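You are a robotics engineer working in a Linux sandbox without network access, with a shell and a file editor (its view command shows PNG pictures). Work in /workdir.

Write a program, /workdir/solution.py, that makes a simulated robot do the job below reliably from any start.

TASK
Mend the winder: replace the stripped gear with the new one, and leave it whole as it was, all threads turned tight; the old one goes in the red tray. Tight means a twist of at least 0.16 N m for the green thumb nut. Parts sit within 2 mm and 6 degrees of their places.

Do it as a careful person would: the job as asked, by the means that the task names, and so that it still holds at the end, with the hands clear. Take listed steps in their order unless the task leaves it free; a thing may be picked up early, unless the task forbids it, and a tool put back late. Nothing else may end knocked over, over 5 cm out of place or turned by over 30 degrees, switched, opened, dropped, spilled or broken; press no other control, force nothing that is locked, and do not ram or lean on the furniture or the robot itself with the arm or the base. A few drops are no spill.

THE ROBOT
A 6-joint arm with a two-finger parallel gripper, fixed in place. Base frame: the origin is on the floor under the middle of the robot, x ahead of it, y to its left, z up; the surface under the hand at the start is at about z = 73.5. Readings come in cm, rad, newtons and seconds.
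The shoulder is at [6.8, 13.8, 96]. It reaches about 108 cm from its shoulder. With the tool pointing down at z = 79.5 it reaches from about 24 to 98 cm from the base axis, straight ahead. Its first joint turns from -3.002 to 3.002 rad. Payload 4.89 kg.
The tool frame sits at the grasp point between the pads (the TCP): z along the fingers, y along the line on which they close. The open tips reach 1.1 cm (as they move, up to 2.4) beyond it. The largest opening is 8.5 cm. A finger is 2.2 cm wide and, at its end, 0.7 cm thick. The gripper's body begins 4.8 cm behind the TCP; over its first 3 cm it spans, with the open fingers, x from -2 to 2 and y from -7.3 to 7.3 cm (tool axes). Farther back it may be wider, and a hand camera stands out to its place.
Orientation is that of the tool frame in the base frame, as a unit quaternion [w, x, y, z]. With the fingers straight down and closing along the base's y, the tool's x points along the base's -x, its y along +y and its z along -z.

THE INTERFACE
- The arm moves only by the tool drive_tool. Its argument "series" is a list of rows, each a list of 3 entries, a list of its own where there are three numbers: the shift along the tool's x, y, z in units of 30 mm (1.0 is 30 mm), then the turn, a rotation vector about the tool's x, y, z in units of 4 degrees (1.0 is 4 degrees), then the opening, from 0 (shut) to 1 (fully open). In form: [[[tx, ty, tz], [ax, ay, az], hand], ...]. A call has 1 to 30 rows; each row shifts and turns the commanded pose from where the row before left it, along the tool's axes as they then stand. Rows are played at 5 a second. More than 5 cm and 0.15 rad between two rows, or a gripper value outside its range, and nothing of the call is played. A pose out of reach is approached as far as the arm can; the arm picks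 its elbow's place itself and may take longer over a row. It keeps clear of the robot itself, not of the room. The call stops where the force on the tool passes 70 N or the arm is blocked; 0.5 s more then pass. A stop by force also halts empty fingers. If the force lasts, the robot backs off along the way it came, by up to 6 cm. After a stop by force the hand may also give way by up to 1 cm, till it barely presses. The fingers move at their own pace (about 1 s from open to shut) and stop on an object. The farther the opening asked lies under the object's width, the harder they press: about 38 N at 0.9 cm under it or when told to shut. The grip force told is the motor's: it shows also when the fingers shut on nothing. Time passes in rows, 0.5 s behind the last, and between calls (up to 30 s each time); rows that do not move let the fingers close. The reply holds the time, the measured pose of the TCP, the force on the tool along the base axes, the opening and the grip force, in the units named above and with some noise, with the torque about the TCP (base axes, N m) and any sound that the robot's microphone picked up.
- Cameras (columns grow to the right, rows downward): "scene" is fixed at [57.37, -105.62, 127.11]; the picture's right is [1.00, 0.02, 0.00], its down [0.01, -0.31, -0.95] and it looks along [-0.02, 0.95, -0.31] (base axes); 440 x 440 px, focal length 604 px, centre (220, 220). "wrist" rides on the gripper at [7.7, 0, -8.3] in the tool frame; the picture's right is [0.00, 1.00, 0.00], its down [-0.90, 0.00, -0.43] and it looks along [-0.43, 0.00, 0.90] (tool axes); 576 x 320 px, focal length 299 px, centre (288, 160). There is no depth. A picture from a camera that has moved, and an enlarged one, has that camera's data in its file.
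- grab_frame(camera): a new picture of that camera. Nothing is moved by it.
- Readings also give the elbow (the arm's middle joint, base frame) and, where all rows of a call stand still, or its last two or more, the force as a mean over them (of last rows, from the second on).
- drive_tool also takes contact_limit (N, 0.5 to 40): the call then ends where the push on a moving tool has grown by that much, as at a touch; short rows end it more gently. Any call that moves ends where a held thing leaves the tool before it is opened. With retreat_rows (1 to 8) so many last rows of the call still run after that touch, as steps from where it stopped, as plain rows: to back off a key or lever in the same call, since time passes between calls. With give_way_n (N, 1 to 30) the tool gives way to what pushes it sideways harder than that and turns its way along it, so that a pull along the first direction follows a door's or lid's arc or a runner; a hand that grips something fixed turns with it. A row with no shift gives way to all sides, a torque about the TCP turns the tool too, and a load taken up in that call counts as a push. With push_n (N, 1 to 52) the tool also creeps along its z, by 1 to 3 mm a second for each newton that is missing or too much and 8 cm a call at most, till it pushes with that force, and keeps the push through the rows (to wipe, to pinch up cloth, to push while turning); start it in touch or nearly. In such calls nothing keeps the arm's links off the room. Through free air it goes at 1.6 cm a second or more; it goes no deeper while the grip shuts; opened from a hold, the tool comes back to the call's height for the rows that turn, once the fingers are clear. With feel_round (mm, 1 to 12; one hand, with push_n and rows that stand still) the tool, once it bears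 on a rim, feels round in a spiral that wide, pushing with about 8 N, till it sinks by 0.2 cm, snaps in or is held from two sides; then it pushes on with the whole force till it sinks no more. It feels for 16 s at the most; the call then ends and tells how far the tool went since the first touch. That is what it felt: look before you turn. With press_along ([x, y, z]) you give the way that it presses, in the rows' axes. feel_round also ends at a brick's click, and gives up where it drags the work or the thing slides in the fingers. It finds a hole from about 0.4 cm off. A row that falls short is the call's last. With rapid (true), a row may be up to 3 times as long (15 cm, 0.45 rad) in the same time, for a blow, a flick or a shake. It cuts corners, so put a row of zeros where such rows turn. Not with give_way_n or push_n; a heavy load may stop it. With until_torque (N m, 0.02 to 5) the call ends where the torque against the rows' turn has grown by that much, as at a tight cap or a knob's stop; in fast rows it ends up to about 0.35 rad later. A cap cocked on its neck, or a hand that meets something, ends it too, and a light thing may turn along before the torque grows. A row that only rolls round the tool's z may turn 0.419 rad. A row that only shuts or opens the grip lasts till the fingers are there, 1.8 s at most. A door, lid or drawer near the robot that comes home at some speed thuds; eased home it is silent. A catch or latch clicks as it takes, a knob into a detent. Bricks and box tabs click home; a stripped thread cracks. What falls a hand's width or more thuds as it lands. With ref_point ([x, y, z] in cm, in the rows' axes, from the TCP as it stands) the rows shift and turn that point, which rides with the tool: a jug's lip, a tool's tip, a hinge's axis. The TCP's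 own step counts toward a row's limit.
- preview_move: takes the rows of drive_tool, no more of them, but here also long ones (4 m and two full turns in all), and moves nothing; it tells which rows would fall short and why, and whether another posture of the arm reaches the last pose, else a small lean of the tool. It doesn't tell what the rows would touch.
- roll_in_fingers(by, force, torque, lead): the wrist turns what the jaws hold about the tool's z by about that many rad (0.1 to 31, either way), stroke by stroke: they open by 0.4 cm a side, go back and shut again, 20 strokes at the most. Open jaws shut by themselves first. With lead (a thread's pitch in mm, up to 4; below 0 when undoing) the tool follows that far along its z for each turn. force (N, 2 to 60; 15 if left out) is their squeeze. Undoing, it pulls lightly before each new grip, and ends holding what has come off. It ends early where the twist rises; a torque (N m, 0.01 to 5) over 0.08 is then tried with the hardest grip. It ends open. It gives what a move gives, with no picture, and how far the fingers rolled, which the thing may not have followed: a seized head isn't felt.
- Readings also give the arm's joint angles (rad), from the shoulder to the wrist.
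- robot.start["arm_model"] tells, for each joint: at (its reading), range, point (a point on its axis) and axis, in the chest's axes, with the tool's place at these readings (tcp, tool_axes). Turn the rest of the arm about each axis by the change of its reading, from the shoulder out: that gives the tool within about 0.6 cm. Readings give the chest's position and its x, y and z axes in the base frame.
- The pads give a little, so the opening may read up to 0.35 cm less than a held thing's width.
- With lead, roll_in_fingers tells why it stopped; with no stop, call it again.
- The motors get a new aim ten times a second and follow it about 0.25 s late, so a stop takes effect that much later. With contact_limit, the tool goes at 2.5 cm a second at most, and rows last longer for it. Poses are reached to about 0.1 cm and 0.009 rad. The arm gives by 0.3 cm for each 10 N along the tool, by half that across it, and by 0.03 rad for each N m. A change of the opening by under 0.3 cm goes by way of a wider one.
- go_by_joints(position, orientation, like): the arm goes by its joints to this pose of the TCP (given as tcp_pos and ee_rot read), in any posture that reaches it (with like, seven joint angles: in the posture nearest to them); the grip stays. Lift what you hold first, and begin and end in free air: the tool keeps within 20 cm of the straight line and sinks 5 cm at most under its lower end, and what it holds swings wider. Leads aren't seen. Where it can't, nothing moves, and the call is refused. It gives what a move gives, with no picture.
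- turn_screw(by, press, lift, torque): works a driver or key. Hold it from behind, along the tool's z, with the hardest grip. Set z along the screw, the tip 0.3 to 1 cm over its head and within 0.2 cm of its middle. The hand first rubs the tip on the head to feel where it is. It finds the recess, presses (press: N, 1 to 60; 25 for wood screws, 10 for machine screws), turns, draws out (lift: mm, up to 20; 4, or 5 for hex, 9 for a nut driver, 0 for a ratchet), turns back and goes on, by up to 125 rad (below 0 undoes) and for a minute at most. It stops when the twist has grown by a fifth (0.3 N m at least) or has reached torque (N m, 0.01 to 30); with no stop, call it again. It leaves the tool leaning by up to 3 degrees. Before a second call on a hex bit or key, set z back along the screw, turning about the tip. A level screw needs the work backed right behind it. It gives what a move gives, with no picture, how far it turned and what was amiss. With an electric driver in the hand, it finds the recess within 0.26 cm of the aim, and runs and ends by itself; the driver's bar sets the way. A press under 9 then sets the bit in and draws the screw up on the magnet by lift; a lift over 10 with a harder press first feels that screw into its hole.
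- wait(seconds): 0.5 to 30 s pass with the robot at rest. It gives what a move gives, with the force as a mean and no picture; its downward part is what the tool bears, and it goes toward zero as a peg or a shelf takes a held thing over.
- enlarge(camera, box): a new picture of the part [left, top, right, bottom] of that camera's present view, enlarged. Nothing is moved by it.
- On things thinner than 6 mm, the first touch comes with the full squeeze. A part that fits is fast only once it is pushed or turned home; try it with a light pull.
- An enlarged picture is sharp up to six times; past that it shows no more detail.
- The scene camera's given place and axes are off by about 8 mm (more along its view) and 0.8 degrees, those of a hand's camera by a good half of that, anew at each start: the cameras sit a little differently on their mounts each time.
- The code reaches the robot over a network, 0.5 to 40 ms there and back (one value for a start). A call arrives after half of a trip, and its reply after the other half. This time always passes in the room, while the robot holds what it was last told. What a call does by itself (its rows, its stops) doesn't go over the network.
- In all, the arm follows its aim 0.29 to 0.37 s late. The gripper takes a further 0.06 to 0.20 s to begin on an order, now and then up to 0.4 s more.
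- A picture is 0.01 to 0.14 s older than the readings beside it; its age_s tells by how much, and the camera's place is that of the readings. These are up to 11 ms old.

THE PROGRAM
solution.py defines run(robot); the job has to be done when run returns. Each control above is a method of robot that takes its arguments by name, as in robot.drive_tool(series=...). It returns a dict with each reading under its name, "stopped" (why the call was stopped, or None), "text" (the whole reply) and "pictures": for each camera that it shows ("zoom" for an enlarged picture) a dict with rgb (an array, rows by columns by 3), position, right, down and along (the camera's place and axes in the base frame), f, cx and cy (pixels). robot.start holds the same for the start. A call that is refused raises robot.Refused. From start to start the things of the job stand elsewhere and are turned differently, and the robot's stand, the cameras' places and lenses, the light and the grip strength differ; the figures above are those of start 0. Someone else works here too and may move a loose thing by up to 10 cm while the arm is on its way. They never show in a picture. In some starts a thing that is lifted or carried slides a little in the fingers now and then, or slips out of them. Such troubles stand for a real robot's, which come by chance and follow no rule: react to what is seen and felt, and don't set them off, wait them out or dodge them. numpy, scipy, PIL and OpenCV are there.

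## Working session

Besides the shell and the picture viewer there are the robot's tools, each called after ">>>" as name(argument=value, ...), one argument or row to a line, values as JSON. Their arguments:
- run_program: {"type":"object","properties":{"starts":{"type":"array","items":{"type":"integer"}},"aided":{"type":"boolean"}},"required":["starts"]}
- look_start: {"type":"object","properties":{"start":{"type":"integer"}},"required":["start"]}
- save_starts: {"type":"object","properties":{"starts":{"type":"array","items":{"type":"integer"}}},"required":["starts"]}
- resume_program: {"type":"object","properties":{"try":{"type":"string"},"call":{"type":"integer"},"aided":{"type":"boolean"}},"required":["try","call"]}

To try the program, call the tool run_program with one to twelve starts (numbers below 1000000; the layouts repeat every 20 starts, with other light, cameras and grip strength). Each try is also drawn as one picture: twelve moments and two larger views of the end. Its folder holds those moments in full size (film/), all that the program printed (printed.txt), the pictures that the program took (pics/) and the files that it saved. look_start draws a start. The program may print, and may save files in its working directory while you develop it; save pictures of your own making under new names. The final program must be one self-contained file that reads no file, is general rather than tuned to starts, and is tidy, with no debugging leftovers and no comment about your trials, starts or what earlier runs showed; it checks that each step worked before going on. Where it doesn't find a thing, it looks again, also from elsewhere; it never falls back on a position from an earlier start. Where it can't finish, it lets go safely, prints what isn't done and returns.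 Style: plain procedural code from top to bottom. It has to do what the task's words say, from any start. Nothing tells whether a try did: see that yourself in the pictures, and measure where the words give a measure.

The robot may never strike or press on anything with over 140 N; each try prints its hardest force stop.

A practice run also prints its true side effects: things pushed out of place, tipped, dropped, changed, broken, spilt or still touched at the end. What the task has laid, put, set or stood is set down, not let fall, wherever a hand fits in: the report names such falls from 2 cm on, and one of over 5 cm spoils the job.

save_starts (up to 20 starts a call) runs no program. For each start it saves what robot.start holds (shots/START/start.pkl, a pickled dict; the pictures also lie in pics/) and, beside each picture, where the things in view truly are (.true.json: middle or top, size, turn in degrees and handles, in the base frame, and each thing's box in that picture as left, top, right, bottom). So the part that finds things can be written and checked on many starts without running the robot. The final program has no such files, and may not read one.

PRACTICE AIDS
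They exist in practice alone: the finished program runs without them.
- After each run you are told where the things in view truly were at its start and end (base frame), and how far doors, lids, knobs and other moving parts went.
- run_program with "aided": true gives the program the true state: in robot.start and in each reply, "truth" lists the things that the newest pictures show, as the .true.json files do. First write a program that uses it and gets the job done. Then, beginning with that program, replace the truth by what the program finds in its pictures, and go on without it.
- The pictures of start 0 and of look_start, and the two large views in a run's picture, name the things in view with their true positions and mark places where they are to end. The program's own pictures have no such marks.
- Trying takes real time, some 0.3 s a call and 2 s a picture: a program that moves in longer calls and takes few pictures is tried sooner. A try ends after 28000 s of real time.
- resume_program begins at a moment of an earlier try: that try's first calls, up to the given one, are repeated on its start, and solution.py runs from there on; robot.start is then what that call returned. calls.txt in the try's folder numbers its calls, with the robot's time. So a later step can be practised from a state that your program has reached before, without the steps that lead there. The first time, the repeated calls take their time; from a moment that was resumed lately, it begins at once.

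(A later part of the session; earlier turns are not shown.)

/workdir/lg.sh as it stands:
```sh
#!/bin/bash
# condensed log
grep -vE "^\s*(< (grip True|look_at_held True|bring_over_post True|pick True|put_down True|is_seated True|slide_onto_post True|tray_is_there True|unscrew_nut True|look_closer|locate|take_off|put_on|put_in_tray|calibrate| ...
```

```bash
cd /workdir; ./lg.sh runs/019_start0 | sed -n '/DROP/,$p' | grep -v "upright.*score 0.[0-3]" | cut -c1-190
```

```text
 *** DROP drum at u 4.7 v -4.9
 !!#238 string drum MOVED [ 0. -0.01 0.61] -> [48.1 -9.5 75.7] yaw -75->-63 tilt 5 153
 !!#238 green thumb nut MOVED [49.5 -6.5 74.2] -> [46.4 -6.7 74.2] yaw -45->-40 tilt 0 0
 #238 {} [56.33, -4.34, 89.51] F [-0.02, -0.04, 0.34] open 5.2 0.2 ['heard: thud']
 !!#239 string drum MOVED [48.1 -9.5 75.7] -> [48.5 -9.6 75.6] yaw -63->-61 tilt 153 158
 > slide_onto_post (drum) t=594.1 call=241
 < bring_over_post False
 < slide_onto_post False
 > locate (drum) t=600.3 call=245
 fit042 tumbled drum <[62.49 8. 75.85] y-60.9 t99.9> score 0.14 25.4s TRUE [48.5, -9.6, 75.6] foot 72.9 y-61.0 t158
 fit043 tumbled drum <[60.01 9.46 77.76] y-58.4 t98.6> score 0.13 24.7s TRUE [48.5, -9.6, 75.6] foot 72.9 y-61.0 t158
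 fit044 tumbled drum <[59.16 6.1 80.64] y138.2 t104.5> score 0.09 24.8s TRUE [48.5, -9.6, 75.6] foot 72.9 y-61.0 t158
 fit045 tumbled drum <[55.23 3.87 82.86] y-34.4 t79.5> score 0.13 27.0s TRUE [48.5, -9.6, 75.6] foot 72.9 y-61.0 t158
 fit046 tumbled drum <[54.74 3.43 84.12] y-35.4 t74.7> score 0.11 29.1s TRUE [48.5, -9.6, 75.6] foot 72.9 y-61.0 t158
 fit048 tumbled drum <[ 48.9 -10.24 77.36] y29.8 t157.5> score 0.73 24.7s TRUE [48.5, -9.6, 75.6] foot 72.9 y-61.0 t158
 > pick (drum) t=651.1 call=268
 < plan_grasp way <[48.32 -9.3 76.32] y121.1 t142.4> lean 38 cost 5.06 w 4.2
 fit049 drum <[ 48.89 -10.16 77.44] y27.6 t157.5> score 0.58 0.4s TRUE [48.5, -9.6, 75.6] foot 72.9 y-61.0 t158
 > put_down (drum ([45.48 10.82 73.54] [ 56.77 -14.65 73.54] [ 70.2 -12.54 73.54] [39.47 14.71 73.54])) t=708.9 call=285
 < plan_release way <[45.13 11.45 76.66] y-59.4 t128.4> lean 52 cost 11.97 w 
 !!#287 string drum in hand [ 0.08 -0.03 0.88] -> [0.04 0. 0.88] yaw 2->164 tilt 158 79
 !!#288 string drum in hand [0.04 0. 0.88] -> [ 0.02 -0.04 0.91] yaw 164->172 tilt 79 69
 #290 {'cl': 4} [45.08, 11.52, 76.7] F [0.7, 0.2, 0.1] open 4.17 38.1 [TOUCH20]
 !!#291 string drum MOVED [ 0.07 -0.06 0.9 ] -> [46.5 10.8 75.6] yaw 170->-147 tilt 69 90
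 !!#293 string drum MOVED [46.5 10.8 75.6] -> [46.8 10.9 75.6] yaw -147->-147 tilt 90 90
 < put_down False
 > locate (drum) t=736.1 call=293
 fit051 tumbled drum <[45.44 11.97 76.4 ] y88.8 t120.9> score 0.32 28.9s TRUE [46.8, 10.9, 75.6] foot 72.7 y-147.0 t90
 fit053 tumbled drum <[41.92 19.13 73.93] y-15.8 t63.2> score 0.26 26.7s TRUE [46.8, 10.9, 75.6] foot 72.7 y-147.0 t90
 fit057 tumbled drum <[56.35 -4.69 74.3 ] y-26.9 t71.7> score 0.29 41.4s TRUE [46.8, 10.9, 75.6] foot 72.7 y-147.0 t90
 fit058 tumbled drum <[57.93 -2.22 78.1 ] y-60.5 t106.2> score 0.25 29.9s TRUE [46.8, 10.9, 75.6] foot 72.7 y-147.0 t90
 fit059 tumbled drum <[57.57 -3. 82.85] y-70.6 t108.9> score 0.19 31.7s TRUE [46.8, 10.9, 75.6] foot 72.7 y-147.0 t90
 #331 {} [25.37, 30.1, 104.61] F [0.2, 0.1, 0.5] open 8.52 0.0 ["out of reach, approached as far as the arm can: row 16 (row 16: the arm would meet the robot's body; shor
 fit061 tumbled drum <[29.41 27.49 74.25] y44.3 t77.4> score 0.13 24.3s TRUE [46.8, 10.9, 75.6] foot 72.7 y-147.0 t90
 #341 {} [25.18, 31.01, 104.77] F [-0.9, -0.2, 0.4] open 8.52 0.0 ["out of reach, approached as far as the arm can: row 3 (row 3: the arm would meet the robot's body; sho
 fit063 tumbled drum <[33.92 31.98 74.15] y39.7 t76.4> score 0.15 26.2s TRUE [46.8, 10.9, 75.6] foot 72.7 y-147.0 t90
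 fit065 tumbled drum <[46.32 -7.02 73.6 ] y29.9 t11.6> score 0.15 25.3s TRUE [46.8, 10.9, 75.6] foot 72.7 y-147.0 t90
 fit067 tumbled drum <[47.49 9.71 75.52] y33.5 t89.4> score 0.41 25.1s TRUE [46.8, 10.9, 75.6] foot 72.7 y-147.0 t90
 fit069 tumbled drum <[29.66 3.15 74.66] y-46.4 t91.3> score 0.15 22.9s TRUE [46.8, 10.9, 75.6] foot 72.7 y-147.0 t90
 fit071 tumbled drum <[38. 36.28 73.24] y33.2 t60.1> score 0.13 28.2s TRUE [46.8, 10.9, 75.6] foot 72.7 y-147.0 t90
 fit073 tumbled drum <[53.33 16.48 77.18] y65.9 t98.3> score 0.18 28.9s TRUE [46.8, 10.9, 75.6] foot 72.7 y-147.0 t90
 fit078 tumbled drum <[52.47 2.64 74.61] y46.4 t88.4> score 0.24 24.8s TRUE [46.8, 10.9, 75.6] foot 72.7 y-147.0 t90
 fit079 tumbled drum <[51.8 4.04 80.08] y-58.9 t137.0> score 0.18 27.6s TRUE [46.8, 10.9, 75.6] foot 72.7 y-147.0 t90
 fit080 tumbled drum <[50.19 2.46 81.54] y160.1 t117.8> score 0.16 25.5s TRUE [46.8, 10.9, 75.6] foot 72.7 y-147.0 t90
 fit081 tumbled drum <[50.77 -0.15 82.08] y103.0 t83.3> score 0.19 23.0s TRUE [46.8, 10.9, 75.6] foot 72.7 y-147.0 t90
 fit085 tumbled drum <[55.53 -3.94 74.64] y127.9 t76.2> score 0.26 26.4s TRUE [46.8, 10.9, 75.6] foot 72.7 y-147.0 t90
 fit086 tumbled drum <[58.05 -1.89 77.5 ] y-65.7 t106.9> score 0.25 27.0s TRUE [46.8, 10.9, 75.6] foot 72.7 y-147.0 t90
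 fit087 tumbled drum <[54.94 -4.98 80.98] y121.6 t77.3> score 0.23 27.9s TRUE [46.8, 10.9, 75.6] foot 72.7 y-147.0 t90
 fit089 tumbled drum <[45.45 11.96 76.51] y85.7 t123.3> score 0.31 24.0s TRUE [46.8, 10.9, 75.6] foot 72.7 y-147.0 t90
 fit093 tumbled drum <[57.06 -5.46 74.78] y-34.3 t80.2> score 0.28 26.9s TRUE [46.8, 10.9, 75.6] foot 72.7 y-147.0 t90
 fit094 tumbled drum <[58.03 -2.42 78.45] y-101.1 t102.7> score 0.19 25.9s TRUE [46.8, 10.9, 75.6] foot 72.7 y-147.0 t90
 fit095 tumbled drum <[55.28 -3.69 80.92] y39.5 t59.4> score 0.20 26.7s TRUE [46.8, 10.9, 75.6] foot 72.7 y-147.0 t90
 #462 {} [11.99, 19.58, 104.08] F [-1.1, 0.0, -0.3] open 8.52 0.0 ["out of reach, approached as far as the arm can: row 18 (row 18: the arm would meet the robot's body; s
 #463 {} [12.0, 19.58, 104.09] F [0.1, 1.0, 0.3] open 8.52 0.0 ["out of reach, approached as far as the arm can: row 1 (row 1: the arm would meet the robot's body; short 
 #485 {} [16.7, 11.87, 104.19] F [0.1, -0.9, 0.4] open 8.52 0.0 ["out of reach, approached as far as the arm can: row 4 (row 4: the arm would meet the robot's body; short
 fit097 tumbled drum <[ 9.72 5.22 75.49] y48.6 t22.2> score 0.04 19.0s TRUE [46.8, 10.9, 75.6] foot 72.7 y-147.0 t90
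 fit099 tumbled drum <[36.83 3.23 76.02] y-34.7 t75.5> score 0.20 22.8s TRUE [46.8, 10.9, 75.6] foot 72.7 y-147.0 t90
 #524 {} [20.15, 7.37, 104.14] F [0.7, -0.6, 0.0] open 8.52 0.0 ["out of reach, approached as far as the arm can: row 7 (row 7: the arm would meet the robot's body; short
 #535 {} [20.17, 7.28, 104.17] F [-1.1, -0.2, 0.3] open 8.52 0.1 ["out of reach, approached as far as the arm can: row 1 (row 1: the arm would meet the robot's body; shor
 fit101 tumbled drum <[25.46 -2.43 74.13] y117.9 t77.8> score 0.27 21.8s TRUE [46.8, 10.9, 75.6] foot 72.7 y-147.0 t90
 #553 {} [25.01, 27.86, 104.12] F [0.9, -1.1, 0.0] open 8.52 0.0 ["out of reach, approached as far as the arm can: row 10 (row 10: the arm would meet the robot's body; sh
 fit103 tumbled drum <[23.24 21.28 74.22] y39.9 t77.9> score 0.13 22.5s TRUE [46.8, 10.9, 75.6] foot 72.7 y-147.0 t90
 fit105 tumbled drum <[77.76 11.39 75.62] y133.6 t98.4> score 0.24 27.8s TRUE [46.8, 10.9, 75.6] foot 72.7 y-147.0 t90
 fit107 tumbled drum <[ 52.65 -39.66 75.59] y83.9 t103.3> score 0.03 26.4s TRUE [46.8, 10.9, 75.6] foot 72.7 y-147.0 t90
 fit109 tumbled drum <[97.87 15.8 73.73] y105.8 t62.7> score 0.20 27.0s TRUE [46.8, 10.9, 75.6] foot 72.7 y-147.0 t90
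 fit111 tumbled drum <[47.64 9.46 75.56] y32.1 t90.0> score 0.37 25.2s TRUE [46.8, 10.9, 75.6] foot 72.7 y-147.0 t90
 fit113 tumbled drum <[42.05 8.08 74.63] y-43.4 t90.2> score 0.16 28.3s TRUE [46.8, 10.9, 75.6] foot 72.7 y-147.0 t90
 fit117 tumbled drum <[54.28 8.03 76.83] y177.9 t166.3> score 0.21 27.9s TRUE [46.8, 10.9, 75.6] foot 72.7 y-147.0 t90
 fit118 tumbled drum <[54.19 5.94 77.49] y58.9 t99.4> score 0.23 25.2s TRUE [46.8, 10.9, 75.6] foot 72.7 y-147.0 t90
 fit119 tumbled drum <[53.02 7.06 79.48] y106.5 t77.4> score 0.14 26.8s TRUE [46.8, 10.9, 75.6] foot 72.7 y-147.0 t90
> give_up () t=1576.0 call=629
< give_up None
```

```bash
cd /workdir && ./lg.sh runs/019_start2 | sed -n '/DROP/,$p' | grep -v "upright.*score 0.[0-3]" | cut -c1-190
```

```text
 *** DROP crank at u 2.8 v -5.0
 !!#83 hand crank MOVED [0.42 0. 0.8 ] -> [77.8 -9.4 75.2] yaw 1->-21 tilt 2 0
 !!#83 green thumb nut MOVED [73.3 -9.1 74.2] -> [ 72.2 -12. 74.2] yaw -60->-43 tilt 0 0
 > put_down (crank ([ 81.95 -17.84 73.5 ] [64.19 0.47 73.5 ] [66.27 9.67 73.5 ] [59.92 6.11 73.5 ])) t=332.4 call=86
 < put_down False
 > locate (crank) t=336.6 call=89
 fit021 upright crank <[78.15 -9.62 73.37] y-21.5 t1.2> score 0.88 7.3s TRUE [77.8, -9.4, 75.2] foot 73.5 y-21.0 t0
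 > pick (crank) t=349.8 call=103
 < plan_grasp way <[78.15 -9.62 76.04] y158.5 t180.0> lean 0 cost 0.02 w 3.0
 fit023 crank <[78.1 -9.57 73.5 ] y-21.2 t0.0> score 0.94 0.5s TRUE [77.8, -9.4, 75.2] foot 73.5 y-21.0 t0
 fit024 crank <[78.26 -9.61 86.01] y-21.3 t0.9> score 0.84 1.1s TRUE [77.8, -9.5, 87.9] foot 86.2 y-21.0 t0
 > put_down (crank ([63.83 2.23 73.5 ] [66.27 9.67 73.5 ] [ 80.55 -21.38 73.5 ] [ 87.63 -22.77 73.5 ])) t=388.5 call=120
 < plan_release way <[63.76 2.29 76.27] y135.1 t179.4> lean 1 cost 0.04 w 
 #124 {'cl': 4} [63.86, 2.37, 76.11] F [-0.2, 0.3, 0.2] open 3.0 49.5 [TOUCH22]
 fit025 crank <[63.88 2.33 73.5 ] y-45.0 t0.4> score 0.91 0.4s TRUE [63.6, 2.6, 75.2] foot 73.5 y-45.0 t0
> take_off (drum) t=411.9 call=128
 > pick (drum) t=418.3 call=133
 < plan_grasp way <[81.17 -0.87 80.99] y-150.5 t180.0> lean 0 cost 0.00 w 4.2
 fit026 drum <[81.24 -0.87 86.3 ] y-44.9 t0.4> score 0.60 0.8s TRUE [81.2, -0.8, 88.4] foot 86.3 y-45.0 t1
 > put_down (drum ([70.17 7.21 73.5 ] [ 79.47 -16.08 73.5 ] [ 85.14 -20.3 73.5 ] [ 94.67 -15.67 73.5 ])) t=442.2 call=148
 < plan_release way <[70.19 7.23 76.01] y-150.4 t179.6> lean 0 cost 0.00 w 
 #152 {'cl': 4} [70.16, 7.27, 75.99] F [-0.5, -0.3, 0.1] open 4.13 47.9 [TOUCH18]
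 fit027 drum <[70.08 7.23 73.5 ] y-45.3 t0.3> score 0.72 0.4s TRUE [70.1, 7.3, 75.5] foot 73.5 y-45.0 t0
> put_in_tray (stripped gear) t=464.0 call=156
 > locate (red tray) t=464.0 call=156
 fit028 upright red tray <[72.67 21.65 73.5 ] y-45.0 t0.0> score 0.91 4.0s TRUE [72.7, 21.8, 74.9] foot 73.5 y-45.0 t0
 > pick (stripped gear) t=478.8 call=170
 < plan_grasp way <[81.17 -0.87 79.91] y-150.5 t180.0> lean 0 cost 0.00 w 2.46
 fit029 stripped gear <[81.22 -0.8 86.17] y-44.9 t0.4> score 0.58 1.0s TRUE [81.2, -0.8, 87.5] foot 86.2 y-45.0 t0
 > spots_in_tray (stripped gear) t=509.3 call=186
 !!#187 string drum MOVED [70.1 7.3 75.5] -> [69.9 7.2 75.5] yaw -45->-45 tilt 0 0
 !!#187 stripped gear MOVED [-0. 0. 2.2] -> [72.6 10.1 75. ] yaw -75->162 tilt 0 144
 #187 {} [76.2, 12.41, 89.8] F [0.0, 2.4, -0.7] open 1.27 0.0 ['heard: thud', 'stopped in row 10: the held thing left the tool; the commanded pose is now the measured one
 < spots_in_tray ()
 > put_down (stripped gear ([ 79.47 -17.5 73.5 ] [ 85.5 -21.36 73.5 ] [ 93.62 -18.85 73.5 ] [65.64 -8.01 73.5 ])) t=512.7 call=187
 < put_down False
 > locate (stripped gear) t=516.8 call=190
 fit031 tumbled stripped gear <[73. 10.74 75.85] y-103.4 t144.1> score 0.65 30.3s TRUE [72.6, 10.1, 75.0] foot 71.7 y162.0 t144
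 > locate (red tray) t=530.7 call=204
 fit032 upright red tray <[72.65 21.68 73.5 ] y-45.0 t0.0> score 0.91 3.5s TRUE [72.7, 21.8, 74.9] foot 73.5 y-45.0 t0
 > pick (stripped gear) t=572.3 call=216
 < plan_grasp way <[72.35 9.7 76.93] y-119.1 t140.9> lean 39 cost 4.15 w 6.4
 fit033 stripped gear <[72.85 10.65 76.04] y-102.3 t144.1> score 0.28 0.4s TRUE [72.6, 10.1, 75.0] foot 71.7 y162.0 t144
 < grip False
 < pick False
 > locate (stripped gear) t=590.1 call=223
 fit035 tumbled stripped gear <[72.98 10.73 75.91] y-103.5 t144.0> score 0.65 28.0s TRUE [72.6, 10.1, 75.0] foot 71.7 y162.0 t144
 > locate (red tray) t=601.3 call=235
 fit036 upright red tray <[72.66 21.68 73.5 ] y-45.0 t0.0> score 0.91 3.8s TRUE [72.7, 21.8, 74.9] foot 73.5 y-45.0 t0
 > pick (stripped gear) t=641.8 call=247
 < plan_grasp way <[72.34 9.69 76.94] y-119.1 t140.9> lean 39 cost 4.14 w 6.4
 fit037 stripped gear <[72.94 10.69 76.04] y-103.1 t144.0> score 0.24 0.4s TRUE [72.6, 10.1, 75.0] foot 71.7 y162.0 t144
 < grip False
 < pick False
 > locate (stripped gear) t=659.6 call=254
 fit039 tumbled stripped gear <[72.99 10.73 75.88] y-103.5 t144.0> score 0.65 29.2s TRUE [72.6, 10.1, 75.0] foot 71.7 y162.0 t144
 > locate (red tray) t=670.8 call=266
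 fit040 upright red tray <[72.67 21.66 73.5 ] y-45.0 t0.0> score 0.90 4.0s TRUE [72.7, 21.8, 74.9] foot 73.5 y-45.0 t0
 > pick (stripped gear) t=711.7 call=278
 < plan_grasp way <[72.34 9.69 76.94] y-119.1 t141.0> lean 39 cost 4.14 w 6.4
 fit041 stripped gear <[72.81 10.62 76.04] y-102.5 t144.0> score 0.26 0.4s TRUE [72.6, 10.1, 75.0] foot 71.7 y162.0 t144
 < grip False
 < pick False
 > locate (stripped gear) t=730.3 call=285
 fit043 tumbled stripped gear <[72.96 10.71 75.91] y-55.9 t144.0> score 0.64 30.1s TRUE [72.6, 10.1, 75.0] foot 71.7 y162.0 t144
 > locate (red tray) t=741.5 call=297
 fit044 upright red tray <[72.66 21.67 73.5 ] y-45.0 t0.0> score 0.92 4.0s TRUE [72.7, 21.8, 74.9] foot 73.5 y-45.0 t0
 > pick (stripped gear) t=783.1 call=309
 < plan_grasp way <[72.31 9.66 76.94] y-119.2 t140.9> lean 39 cost 4.14 w 6.4
 fit045 stripped gear <[72.84 10.66 76.04] y-54.7 t144.0> score 0.29 0.6s TRUE [72.6, 10.1, 75.0] foot 71.7 y162.0 t144
 < grip False
 < pick False
 > locate (stripped gear) t=801.6 call=316
 fit047 tumbled stripped gear <[72.97 10.72 75.89] y-103.4 t144.0> score 0.64 30.6s TRUE [72.6, 10.1, 75.0] foot 71.7 y162.0 t144
 > locate (red tray) t=812.8 call=328
 fit048 upright red tray <[72.66 21.64 73.5 ] y-45.0 t0.0> score 0.89 6.0s TRUE [72.7, 21.8, 74.9] foot 73.5 y-45.0 t0
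 > pick (stripped gear) t=854.4 call=340
 < plan_grasp way <[72.33 9.68 76.94] y-119.2 t140.9> lean 39 cost 4.14 w 6.4
 fit049 stripped gear <[72.89 10.69 76.04] y-102.6 t144.0> score 0.28 0.4s TRUE [72.6, 10.1, 75.0] foot 71.7 y162.0 t144
 < grip False
 < pick False
 > locate (stripped gear) t=872.6 call=347
 fit051 tumbled stripped gear <[72.95 10.71 75.92] y-103.5 t143.9> score 0.66 44.1s TRUE [72.6, 10.1, 75.0] foot 71.7 y162.0 t144
 > locate (red tray) t=883.8 call=359
 fit052 upright red tray <[72.69 21.65 73.5 ] y-45.0 t0.0> score 0.90 6.5s TRUE [72.7, 21.8, 74.9] foot 73.5 y-45.0 t0
 > pick (stripped gear) t=924.6 call=371
 < plan_grasp way <[72.3 9.67 76.94] y-119.1 t141.0> lean 39 cost 4.14 w 6.4
 fit053 stripped gear <[72.85 10.69 76.04] y-102.1 t143.9> score 0.27 0.5s TRUE [72.6, 10.1, 75.0] foot 71.7 y162.0 t144
 < grip False
 < pick False
 > locate (stripped gear) t=943.1 call=378
 fit055 tumbled stripped gear <[72.97 10.71 75.92] y-55.9 t144.0> score 0.63 26.7s TRUE [72.6, 10.1, 75.0] foot 71.7 y162.0 t144
 > locate (red tray) t=954.3 call=390
 fit056 upright red tray <[72.66 21.68 73.5 ] y-45.0 t0.0> score 0.91 4.3s TRUE [72.7, 21.8, 74.9] foot 73.5 y-45.0 t0
 > pick (stripped gear) t=993.2 call=402
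 < plan_grasp way <[72.32 9.67 76.94] y-119.2 t140.9> lean 39 cost 4.14 w 6.4
 fit057 stripped gear <[72.9 10.65 76.04] y-55.6 t144.0> score 0.29 0.4s TRUE [72.6, 10.1, 75.0] foot 71.7 y162.0 t144
 < grip False
 < pick False
 > locate (stripped gear) t=1011.9 call=409
 fit059 tumbled stripped gear <[72.96 10.73 75.91] y-103.4 t144.1> score 0.63 30.2s TRUE [72.6, 10.1, 75.0] foot 71.7 y162.0 t144
> give_up () t=1023.1 call=421
< give_up None
```

```bash
cd /workdir && cat ov.py t_case.py mkcases.py; python3 ov.py 3 0.75 runs/019_start0/fit051.pkl runs/019_start0/fit067.pkl runs/019_start2/fit031.pkl runs/019_start2/fit033.pkl
```

```text
import sys,runpy,pickle,numpy as np,cv2
from PIL import Image
np.set_printoptions(precision=3,suppress=True,linewidth=170)
exec(open('/workdir/clean.py').read())
SH={s['name']:s for s in list(globals().values()) if isinstance(s,dict) and 'edges' in s}
def loadfit(f):
    d=pickle.load(open(f,'rb'));d.setdefault('pictures',[d.get('picture')]);now.mount=d['mount'];now.balance=d['balance'];now.table=d.get('table',73.5);now.post=d.get('post')
    for p in d['pictures']: p['smooth']=cv2.GaussianBlur(p['rgb'].astype('f4'),(0,0),0.9);p['field']=edge_field(p)
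    return d
def overlay(p,items,k=1.0,text=''):
    im=cv2.resize(p['rgb'],None,fx=k,fy=k,interpolation=cv2.INTER_CUBIC)
    for sh,pose in items:
        e=visible_edges(p,sh,pose)
        if len(e):
            for u,v in drawn(p,e,pose)[0]: cv2.circle(im,(int((u*k-.5)*16),int((v*k-.5)*16)),10,(255,255,0),-1,cv2.LINE_AA,4)
    cv2.putText(im,text,(3,12),0,0.45,(255,60,60),1); return im
def sheet(ims,cols,out='/workdir/v/a.png'):
    ims=list(ims)+[ims[0]*0]*(-len(ims)%cols)
    Image.fromarray(np.vstack([np.hstack(ims[i:i+cols]) for i in range(0,len(ims),cols)])).save(out)
if __name__=='__main__':
    ims=[]
    for f in sys.argv[3:]:
        d=loadfit(f);ims+=[overlay(p,[(SH[d['name']],d['result'][0])],float(sys.argv[2]),f.replace('runs/','')+' %.2f'%d['result'][1]) for p in d['pictures']]
    sheet(ims,int(sys.argv[1]))
exec(open('/workdir/ov.py').read().split("if __name__")[0])
import time
cv2.setNumThreads(1)
C=list(pickle.load(open('cases.pkl','rb')).values())
def centre(sh,pose): return placed(pose,np.array([-0.41,0,1.7]) if sh is CRANK else UP*sh['height']/2)
def one(i):
    c=C[i];d=loadfit(c['f']);sh=SH[d['name']];tr=c['truth'];t=time.time()
    m=min(c['middles'],key=lambda m:np.linalg.norm(m-tr['centre']))
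    up=fit_upright(d['pictures'],sh,m);r=fit_tumbled(d['pictures'],sh,m)
    print(i,sh['name'],'d%.1f'%np.linalg.norm(m-tr['centre']),'upright %.2f tumbled %.2f'%(up[1],r[1]),np.array([agreement(p,sh,r[0]) for p in d['pictures']]).round(2),'err %.2f tilt %.0f/%d %.0fs'%(np.linalg.norm(centre(sh,r[0])-tr['centre']),np.degrees(tilt_of(r[0][1])),tr['tilt'],time.time()-t),flush=True)
    return [overlay(p,[(sh,r[0])],0.6,'%d %.2f'%(i,r[1])) for p in d['pictures']]
if __name__=='__main__':
    import multiprocessing as mp
    with mp.get_context('fork').Pool(2) as P: ims=sum(P.map(one,[int(a) for a in sys.argv[1:]],1),[])
    sheet(ims,6)
import pickle,glob,sys,numpy as np,os
cases=pickle.load(open('cases.pkl','rb')) if os.path.exists('cases.pkl') else {}
for f in sorted(glob.glob(sys.argv[1])):
    d=pickle.load(open(f,'rb'))
    if d['fn'] not in('fit_upright','fit_tumbled') or d['name']=='red tray': continue
    key=(f.split('/')[1],tuple(np.round(d['pictures'][0]['tool'][0],3)),int(d['pictures'][0]['rgb'].sum()))
    c=cases.setdefault(key,dict(f=f,name=d['name'],middles=[],truth=d['truth'],best=0))
    if d['fn']=='fit_upright' and not any(np.allclose(m,d['a'][0]) for m in c['middles']): c['middles'].append(d['a'][0])
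    c['best']=max(c['best'],d['result'][1]); c['truth']=c['truth'] or d['truth']
pickle.dump(cases,open('cases.pkl','wb'))
for i,c in enumerate(cases.values()):
    t=c['truth']; dist=min(np.linalg.norm(m-t['centre']) for m in c['middles']) if t else 99
    if t is None or t['tilt']>5 or dist>2.5: print(i,c['f'][5:-4],c['name'],len(c['middles']),'d%.1f'%dist,'tilt',t and t['tilt'],'%.2f'%c['best'],end=' | ')
```

View /workdir/v/a.png

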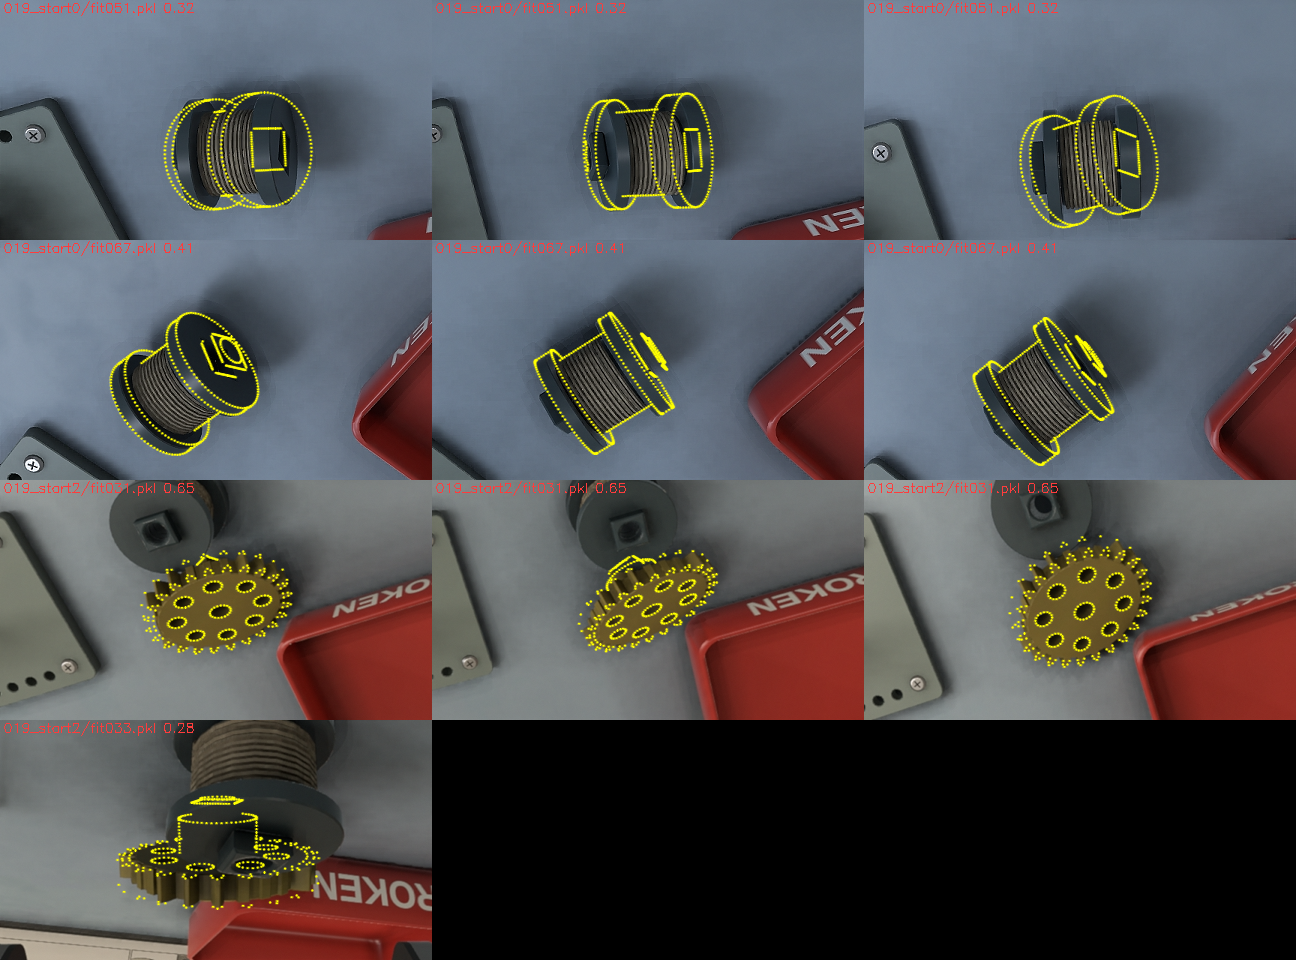

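```bash
cd /workdir && python3 mkcases.py 'runs/019*/fit*.pkl' | tr '|' '\n' | grep -E "drum" | head -80
```

```text
 5 017_start0/fit043 drum 3 d15.3 tilt 0 0.36 
 6 017_start0/fit049 drum 3 d13.9 tilt 0 0.30 
 7 017_start0/fit055 drum 1 d7.9 tilt 0 0.21 
 8 017_start0/fit057 drum 3 d23.3 tilt 0 0.33 
 9 017_start0/fit063 drum 1 d2.6 tilt 0 0.51 
 53 017_start2/fit084 drum 3 d8.5 tilt 90 0.39 
 54 017_start2/fit090 drum 1 d2.8 tilt 90 0.35 
 55 017_start2/fit092 drum 1 d1.4 tilt 90 0.58 
 83 019_start0/fit037 drum 5 d19.2 tilt 158 0.14 
 84 019_start0/fit047 drum 1 d1.9 tilt 158 0.73 
 85 019_start0/fit050 drum 1 d2.0 tilt 90 0.32 
 86 019_start0/fit052 drum 1 d8.9 tilt 90 0.26 
 87 019_start0/fit054 drum 3 d15.6 tilt 90 0.29 
 88 019_start0/fit060 drum 1 d22.1 tilt 90 0.13 
 89 019_start0/fit062 drum 1 d21.4 tilt 90 0.15 
 90 019_start0/fit064 drum 1 d20.4 tilt 90 0.15 
 91 019_start0/fit066 drum 1 d2.4 tilt 90 0.41 
 92 019_start0/fit068 drum 1 d21.2 tilt 90 0.15 
 93 019_start0/fit070 drum 1 d24.4 tilt 90 0.13 
 94 019_start0/fit072 drum 1 d6.5 tilt 90 0.18 
 95 019_start0/fit074 drum 4 d7.3 tilt 90 0.24 
 96 019_start0/fit082 drum 3 d16.7 tilt 90 0.26 
 97 019_start0/fit088 drum 1 d1.3 tilt 90 0.31 
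 98 019_start0/fit090 drum 3 d16.8 tilt 90 0.28 
 99 019_start0/fit096 drum 1 d37.2 tilt 90 0.04 
 100 019_start0/fit098 drum 1 d11.3 tilt 90 0.20 
 101 019_start0/fit100 drum 1 d22.9 tilt 90 0.27 
 102 019_start0/fit102 drum 1 d24.1 tilt 90 0.13 
 103 019_start0/fit104 drum 1 d27.8 tilt 90 0.24 
 104 019_start0/fit106 drum 1 d50.3 tilt 90 0.03 
 105 019_start0/fit108 drum 1 d53.6 tilt 90 0.20 
 106 019_start0/fit110 drum 1 d2.1 tilt 90 0.37 
 107 019_start0/fit112 drum 1 d9.3 tilt 90 0.16 
 108 019_start0/fit114 drum 3 d8.3 tilt 90 0.23 
 130 019_start3/fit047 drum 5 d14.3 tilt 180 0.14 
 131 019_start3/fit057 drum 2 d0.9 tilt 180 0.72 
 132 019_start3/fit062 drum 1 d1.5 tilt 90 0.42 
 133 019_start3/fit064 drum 1 d9.6 tilt 90 0.25 
 134 019_start3/fit066 drum 3 d16.3 tilt 90 0.27 
 135 019_start3/fit072 drum 3 d17.0 tilt 90 0.27 
 136 019_start3/fit078 drum 2 d11.4 tilt 90 0.17 
 137 019_start3/fit082 drum 1 d1.6 tilt 90 0.30 
 138 019_start3/fit084 drum 2 d6.1 tilt 90 0.22 
 139 019_start3/fit088 drum 1 d18.6 tilt 90 0.25 
 140 019_start3/fit090 drum 1 d8.3 tilt 90 0.18 
 141 019_start3/fit092 drum 3 d17.1 tilt 90 0.24 
 142 019_start3/fit098 drum 1 d67.2 tilt 90 0.19 
 143 019_start3/fit100 drum 1 d1.2 tilt 90 0.27 
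 144 019_start3/fit102 drum 3 d17.3 tilt 90 0.24 
 145 019_start3/fit108 drum 1 d32.1 tilt 90 0.17 
 146 019_start3/fit110 drum 1 d3.1 tilt 90 0.26 
 147 019_start3/fit112 drum 1 d29.8 tilt 90 0.25 
 148 019_start3/fit114 drum 1 d34.2 tilt 90 0.09 
 149 019_start3/fit116 drum 1 d30.3 tilt 90 0.25 
 150 019_start3/fit118 drum 1 d57.5 tilt 90 0.11 
 151 019_start3/fit120 drum 1 d69.9 tilt 90 0.13 
 152 019_start3/fit122 drum 1 d1.5 tilt 90 0.62 
```

```bash
cd /workdir && ./lg.sh runs/019_start3 | grep -v "score 0.[0-3]" | grep -vE "red tray|^ #|MOVED.*tilt 0 0|locate|plan_release|put_down \(|slide_onto|bring_over" | cut -c1-150 | sed -n '/DROP/,$p' | head -120
```

```text
 *** DROP crank at u 10.2 v -0.6
 !!#82 hand crank MOVED [ 0.48 -0. 0.87] -> [ 71. -16.8 74.9] yaw 4->50 tilt 8 91
 < put_down False
 fit022 tumbled crank <[ 72.64 -17.6 74.9 ] y49.5 t90.2> score 0.85 49.2s TRUE [71.0, -16.8, 74.9] foot 72.7 y49.0 t90
 > pick (crank) t=358.1 call=102
 < plan_grasp way <[ 66.8 -19.82 76.65] y134.9 t148.9> lean 31 cost 2.18 w 1.35
 fit023 crank <[ 72.38 -17.56 75.03] y49.2 t90.2> score 0.69 0.4s TRUE [71.0, -16.8, 74.9] foot 72.7 y49.0 t90
 !!#119 hand crank MOVED [ 71. -16.8 74.9] -> [ 71. -16.6 87.7] yaw 50->50 tilt 90 90
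 !!#121 hand crank MOVED [ 71. -16.6 87.7] -> [46.4 -1.8 87.8] yaw 50->-45 tilt 90 9
 !!#122 hand crank MOVED [46.4 -1.8 87.8] -> [46.4 -1.7 84.1] yaw -45->-45 tilt 9 9
 !!#123 hand crank MOVED [46.4 -1.7 84.1] -> [46.5 -1.8 83.8] yaw -45->-45 tilt 9 9
 !!#124 hand crank MOVED [46.5 -1.8 83.8] -> [46.5 -1.9 83.6] yaw -45->-45 tilt 9 9
 !!#125 hand crank MOVED [46.5 -1.9 83.6] -> [46.6 -2. 83.4] yaw -45->-45 tilt 9 9
 !!#126 hand crank MOVED [46.6 -2. 83.4] -> [46.7 -2.2 83.1] yaw -45->-45 tilt 9 9
 !!#127 hand crank MOVED [46.7 -2.2 83.1] -> [46.7 -2.3 82.9] yaw -45->-45 tilt 9 9
 !!#131 hand crank MOVED [46.7 -2.3 82.9] -> [46.5 -2. 88.9] yaw -45->-45 tilt 9 9
 !!#132 hand crank MOVED [46.5 -2. 88.9] -> [48.5 5.4 88.2] yaw -45->135 tilt 9 26
 !!#133 hand crank MOVED [48.5 5.4 88.2] -> [48.2 5.4 76.7] yaw 135->134 tilt 26 26
 !!#134 hand crank MOVED [48.2 5.4 76.7] -> [48.5 5.5 75.7] yaw 134->134 tilt 26 26
 !!#135 hand crank MOVED [48.5 5.5 75.7] -> [49. 5.7 75.2] yaw 134->122 tilt 26 0
 < put_down False
 fit024 upright crank <[48.78 6.08 73.36] y122.0 t0.7> score 0.88 4.6s TRUE [49.0, 5.7, 75.2] foot 73.5 y122.0 t0
 > pick (crank) t=498.3 call=151
 < plan_grasp way <[48.78 6.08 76.05] y122.0 t180.0> lean 0 cost 0.04 w 3.0
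 fit025 crank <[48.74 6.09 73.51] y122.0 t0.0> score 0.92 0.5s TRUE [49.0, 5.7, 75.2] foot 73.5 y122.0 t0
 fit026 crank <[48.78 6.06 86.28] y121.6 t1.0> score 0.81 1.3s TRUE [49.0, 5.7, 88.0] foot 86.3 y122.0 t0
 fit027 crank <[ 64.26 -21.02 73.51] y135.0 t0.1> score 0.92 0.5s TRUE [64.6, -21.3, 75.2] foot 73.5 y135.0 t0
> take_off (drum) t=559.5 call=177
 > pick (drum) t=566.0 call=182
 < plan_grasp way <[63.49 -4.39 80.99] y-165.6 t180.0> lean 0 cost 0.00 w 4.2
 fit028 drum <[63.52 -4.24 86.35] y-44.3 t0.6> score 0.55 0.9s TRUE [63.5, -4.3, 88.4] foot 86.4 y-45.0 t0
 fit029 drum <[49.23 -4.96 73.51] y-46.5 t0.1> score 0.74 0.4s TRUE [49.3, -5.0, 75.5] foot 73.5 y-46.0 t0
> put_in_tray (stripped gear) t=612.4 call=204
 > pick (stripped gear) t=627.0 call=218
 < plan_grasp way <[63.49 -4.39 79.92] y-165.6 t180.0> lean 0 cost 0.00 w 2.46
 fit031 stripped gear <[63.44 -4.41 86.2 ] y-44.8 t0.1> score 0.55 1.1s TRUE [63.5, -4.4, 87.5] foot 86.2 y-45.0 t0
 *** DROP stripped gear at u -2.5 v 1.9
 !!#236 stripped gear MOVED [-0.06 0. 2.15] -> [72.3 9. 74.8] yaw -59->131 tilt 1 0
 > spots_in_tray (stripped gear) t=666.2 call=239
 < spots_in_tray ()
 < put_down False
 fit032 upright stripped gear <[72.31 9.04 73.41] y41.2 t0.1> score 0.76 2.2s TRUE [72.3, 9.0, 74.8] foot 73.5 y131.0 t0
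 > pick (stripped gear) t=701.8 call=269
 < plan_grasp way <[72.31 9.04 76.92] y-153.8 t180.0> lean 0 cost 0.00 w 2.46
 fit034 stripped gear <[72.26 9.03 73.51] y41.3 t0.0> score 0.73 0.6s TRUE [72.3, 9.0, 74.8] foot 73.5 y131.0 t0
 fit035 stripped gear <[72.19 8.94 86.25] y41.3 t0.2> score 0.66 1.7s TRUE [72.2, 8.9, 87.6] foot 86.3 y131.0 t0
 > spots_in_tray (stripped gear) t=734.8 call=285
 < spots_in_tray ([55.02 18.12 73.91])
 fit037 stripped gear <[55.15 18.09 73.91] y30.3 t0.0> score 0.80 0.3s TRUE [55.2, 18.1, 75.2] foot 73.9 y120.0 t0
> put_on (new gear) t=760.1 call=296
 fit038 upright new gear <[ 85.4 -18.81 73.42] y-1.8 t0.1> score 0.81 1.8s TRUE [85.4, -18.8, 74.8] foot 73.5 y178.0 t0
 > pick (new gear) t=774.5 call=310
 < plan_grasp way <[ 85.4 -18.81 76.92] y-166.8 t180.0> lean 0 cost 0.00 w 2.46
 fit039 new gear <[ 85.36 -18.8 73.51] y-1.8 t0.0> score 0.77 0.8s TRUE [85.4, -18.8, 74.8] foot 73.5 y178.0 t0
 fit040 new gear <[ 85.4 -18.71 86.24] y-1.6 t0.5> score 0.65 1.1s TRUE [85.4, -18.7, 87.6] foot 86.3 y178.0 t0
 fit041 new gear <[63.35 -4.51 86.11] y44.5 t0.2> score 0.67 1.1s TRUE [63.4, -4.5, 87.5] foot 86.1 y-136.0 t1
 fit042 new gear <[63.46 -4.43 76.46] y44.0 t0.7> score 0.55 1.1s TRUE [63.5, -4.4, 77.8] foot 76.5 y-136.0 t1
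 fit043 new gear <[63.45 -4.42 76.49] y-46.0 t0.2> score 0.73 0.7s TRUE [63.5, -4.4, 77.8] foot 76.5 y-136.0 t0
> put_on (drum) t=841.1 call=345
 fit044 upright drum <[49.25 -4.97 73.47] y43.9 t0.3> score 0.75 1.6s TRUE [49.3, -5.0, 75.5] foot 73.5 y-46.0 t0
 > pick (drum) t=852.9 call=357
 < plan_grasp way <[49.25 -4.97 75.99] y-166.1 t180.0> lean 0 cost 0.00 w 4.2
 fit045 drum <[49.24 -4.99 73.51] y43.7 t0.0> score 0.66 0.4s TRUE [49.3, -5.0, 75.5] foot 73.5 y-46.0 t0
 fit046 drum <[49.37 -4.94 86.13] y45.4 t0.8> score 0.53 1.5s TRUE [49.4, -4.9, 88.1] foot 86.1 y-46.0 t1
 *** DROP drum at u -0.7 v -4.9
 !!#376 string drum MOVED [-0.06 0. 0.58] -> [55.4 -7.6 75.5] yaw -60->-79 tilt 1 180
 fit057 upright drum <[55.39 -7.59 73.91] y7.4 t0.7> score 0.50 1.7s TRUE [55.4, -7.6, 75.5] foot 73.5 y-79.0 t180
 fit059 tumbled drum <[55.38 -7.6 77.45] y-79.4 t179.8> score 0.72 24.2s TRUE [55.4, -7.6, 75.5] foot 73.5 y-79.0 t180
 > pick (drum) t=950.5 call=406
 < plan_grasp way <[55. -7.91 76.2 ] y-139.6 t135.1> lean 45 cost 6.38 w 4.2
 fit061 drum <[55.29 -7.67 77.51] y-76.6 t179.8> score 0.57 0.5s TRUE [55.4, -7.6, 75.5] foot 73.5 y-79.0 t180
 !!#422 string drum in hand [ 0.03 -0.02 0.98] -> [ 0.07 -0. 0.97] yaw -122->-86 tilt 180 84
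 < put_down False
 fit063 tumbled drum <[51.74 5.06 75.48] y17.0 t88.9> score 0.42 25.2s TRUE [52.1, 3.7, 75.6] foot 72.7 y-165.0 t90
 fit123 tumbled drum <[52.64 1.79 75.53] y15.4 t89.9> score 0.62 21.8s TRUE [52.1, 3.7, 75.6] foot 72.7 y-165.0 t90
 > pick (drum) t=1779.2 call=788
 < plan_grasp way <[52.04 3.99 76.08] y-73.7 t135.0> lean 45 cost 1.48 w 4.2
 fit124 drum <[52.64 1.77 75.6 ] y15.4 t89.9> score 0.59 0.3s TRUE [52.1, 3.7, 75.6] foot 72.7 y-165.0 t90
 !!#808 string drum in hand [-0.12 0.02 0.66] -> [-0.09 -0.05 0.68] yaw 92->121 tilt 89 1
 fit125 drum <[49.32 -5.79 73.51] y-46.7 t0.3> score 0.78 0.4s TRUE [49.3, -5.8, 75.5] foot 73.5 y137.0 t0
 fit126 upright drum <[49.29 -5.78 73.43] y-43.7 t0.3> score 0.74 1.6s TRUE [49.3, -5.8, 75.5] foot 73.5 y137.0 t0
 > pick (drum) t=1878.8 call=828
 < plan_grasp way <[49.29 -5.78 75.99] y-163.7 t180.0> lean 0 cost 0.00 w 4.2
 fit127 drum <[49.26 -5.79 73.51] y-43.4 t0.0> score 0.66 0.5s TRUE [49.3, -5.8, 75.5] foot 73.5 y137.0 t0
 fit128 drum <[49.34 -5.72 86.19] y-42.0 t0.2> score 0.52 0.9s TRUE [49.4, -5.7, 88.2] foot 86.2 y137.0 t0
 fit129 drum <[63.36 -4.49 86.26] y-47.0 t1.0> score 0.53 0.8s TRUE [63.4, -4.5, 88.3] foot 86.3 y133.0 t0
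 !!#854 string drum in hand [-0.07 -0.02 0.44] -> [-0.07 -0. 0.46] yaw 120->120 tilt 0 2
 fit130 drum <[63.55 -4.42 78.48] y-45.9 t1.7> score 0.53 0.9s TRUE [63.5, -4.4, 80.5] foot 78.4 y134.0 t2
 fit131 drum <[63.51 -4.41 78.48] y-46.1 t0.1> score 0.65 0.7s TRUE [63.5, -4.4, 80.5] foot 78.5 y133.0 t0
> put_on (crank) t=1945.2 call=863
 fit132 upright crank <[ 64.3 -21.02 73.37] y135.0 t0.7> score 0.88 4.7s TRUE [64.6, -21.3, 75.2] foot 73.5 y135.0 t0
 > pick (crank) t=1955.9 call=875
 < plan_grasp way <[ 64.3 -21.02 76.05] y135.0 t180.0> lean 0 cost 0.03 w 3.0
 fit133 crank <[ 64.29 -20.99 73.51] y135.1 t0.0> score 0.93 0.3s TRUE [64.6, -21.3, 75.2] foot 73.5 y135.0 t0
 fit134 crank <[ 64.12 -21.09 86.12] y134.8 t0.8> score 0.87 1.2s TRUE [64.4, -21.4, 87.8] foot 86.1 y135.0 t0
 fit135 crank <[63.51 -4.42 86.26] y-45.5 t0.7> score 0.83 1.2s TRUE [63.2, -4.1, 88.0] foot 86.2 y-45.0 t1
 fit136 crank <[63.39 -4.38 81.84] y-45.3 t0.7> score 0.84 1.2s TRUE [63.1, -4.1, 83.6] foot 81.9 y-45.0 t0
 fit137 crank <[63.43 -4.36 81.76] y-45.6 t1.0> score 0.83 4.2s TRUE [63.1, -4.1, 83.6] foot 81.9 y-45.0 t0
> put_on (thumb nut) t=2027.2 call=906
 fit138 upright thumb nut <[ 55.32 -12.35 73.38] y15.1 t0.4> score 0.84 0.8s TRUE [55.3, -12.3, 74.2] foot 73.5 y-45.0 t0
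 > pick (thumb nut) t=2041.7 call=918
 < plan_grasp way <[ 55.32 -12.35 76.21] y-164.9 t180.0> lean 0 cost 0.00 w 2.6
 fit139 thumb nut <[ 55.25 -12.37 73.51] y15.2 t0.0> score 0.78 0.3s TRUE [55.3, -12.3, 74.2] foot 73.5 y-45.0 t0
 fit140 thumb nut <[ 55.38 -12.42 86.1 ] y15.1 t0.8> score 0.81 0.4s TRUE [55.4, -12.4, 86.9] foot 86.1 y-45.0 t0
 !!#936 green thumb nut in hand [-0.07 0.01 1.97] -> [-0.11 0.01 1.96] yaw -61->-60 tilt 0 5
 *** DROP thumb nut at u 6.6 v -1.5
 !!#937 green thumb nut MOVED [-0.11 0.01 1.96] -> [ 81.6 -41.7 74.2] yaw -60->46 tilt 5 180
 > screw_on_nut () t=2080.2 call=940
 < screw_on_nut False
 fit151 upright thumb nut <[ 81.61 -41.72 73.1 ] y-13.7 t0.8> score 0.63 0.8s TRUE [81.6, -41.7, 74.2] foot 73.5 y46.0 t180
 fit152 tumbled thumb nut <[ 81.61 -41.73 74.92] y-14.0 t178.8> score 0.78 14.9s TRUE [81.6, -41.7, 74.2] foot 73.5 y46.0 t180
 > pick (thumb nut) t=2138.1 call=970
 < plan_grasp way <[ 80.4 -42.08 76.19] y-164.2 t133.8> lean 46 cost 6.73 w 2.6
 fit153 thumb nut <[ 81.22 -41.84 75.03] y-13.0 t178.8> score 0.49 0.3s TRUE [81.6, -41.7, 74.2] foot 73.5 y46.0 t180
 !!#986 green thumb nut in hand [0.26 0.02 2.85] -> [ 0.21 -0.03 2.89] yaw 30->103 tilt 179 82
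 !!#988 green thumb nut in hand [0.26 0.06 2.88] -> [ 0.26 -0.04 2.86] yaw 103->107 tilt 82 80
 < put_down False
 fit155 tumbled thumb nut <[ 55.34 -12.57 74.78] y15.1 t88.0> score 0.59 14.2s TRUE [55.2, -11.8, 74.8] foot 73.0 y14.0 t90
 > pick (thumb nut) t=2221.8 call=1005
 < plan_grasp way <[ 54.88 -10.94 76.5 ] y-75.5 t137.0> lean 43 cost 1.55 w 2.6
```

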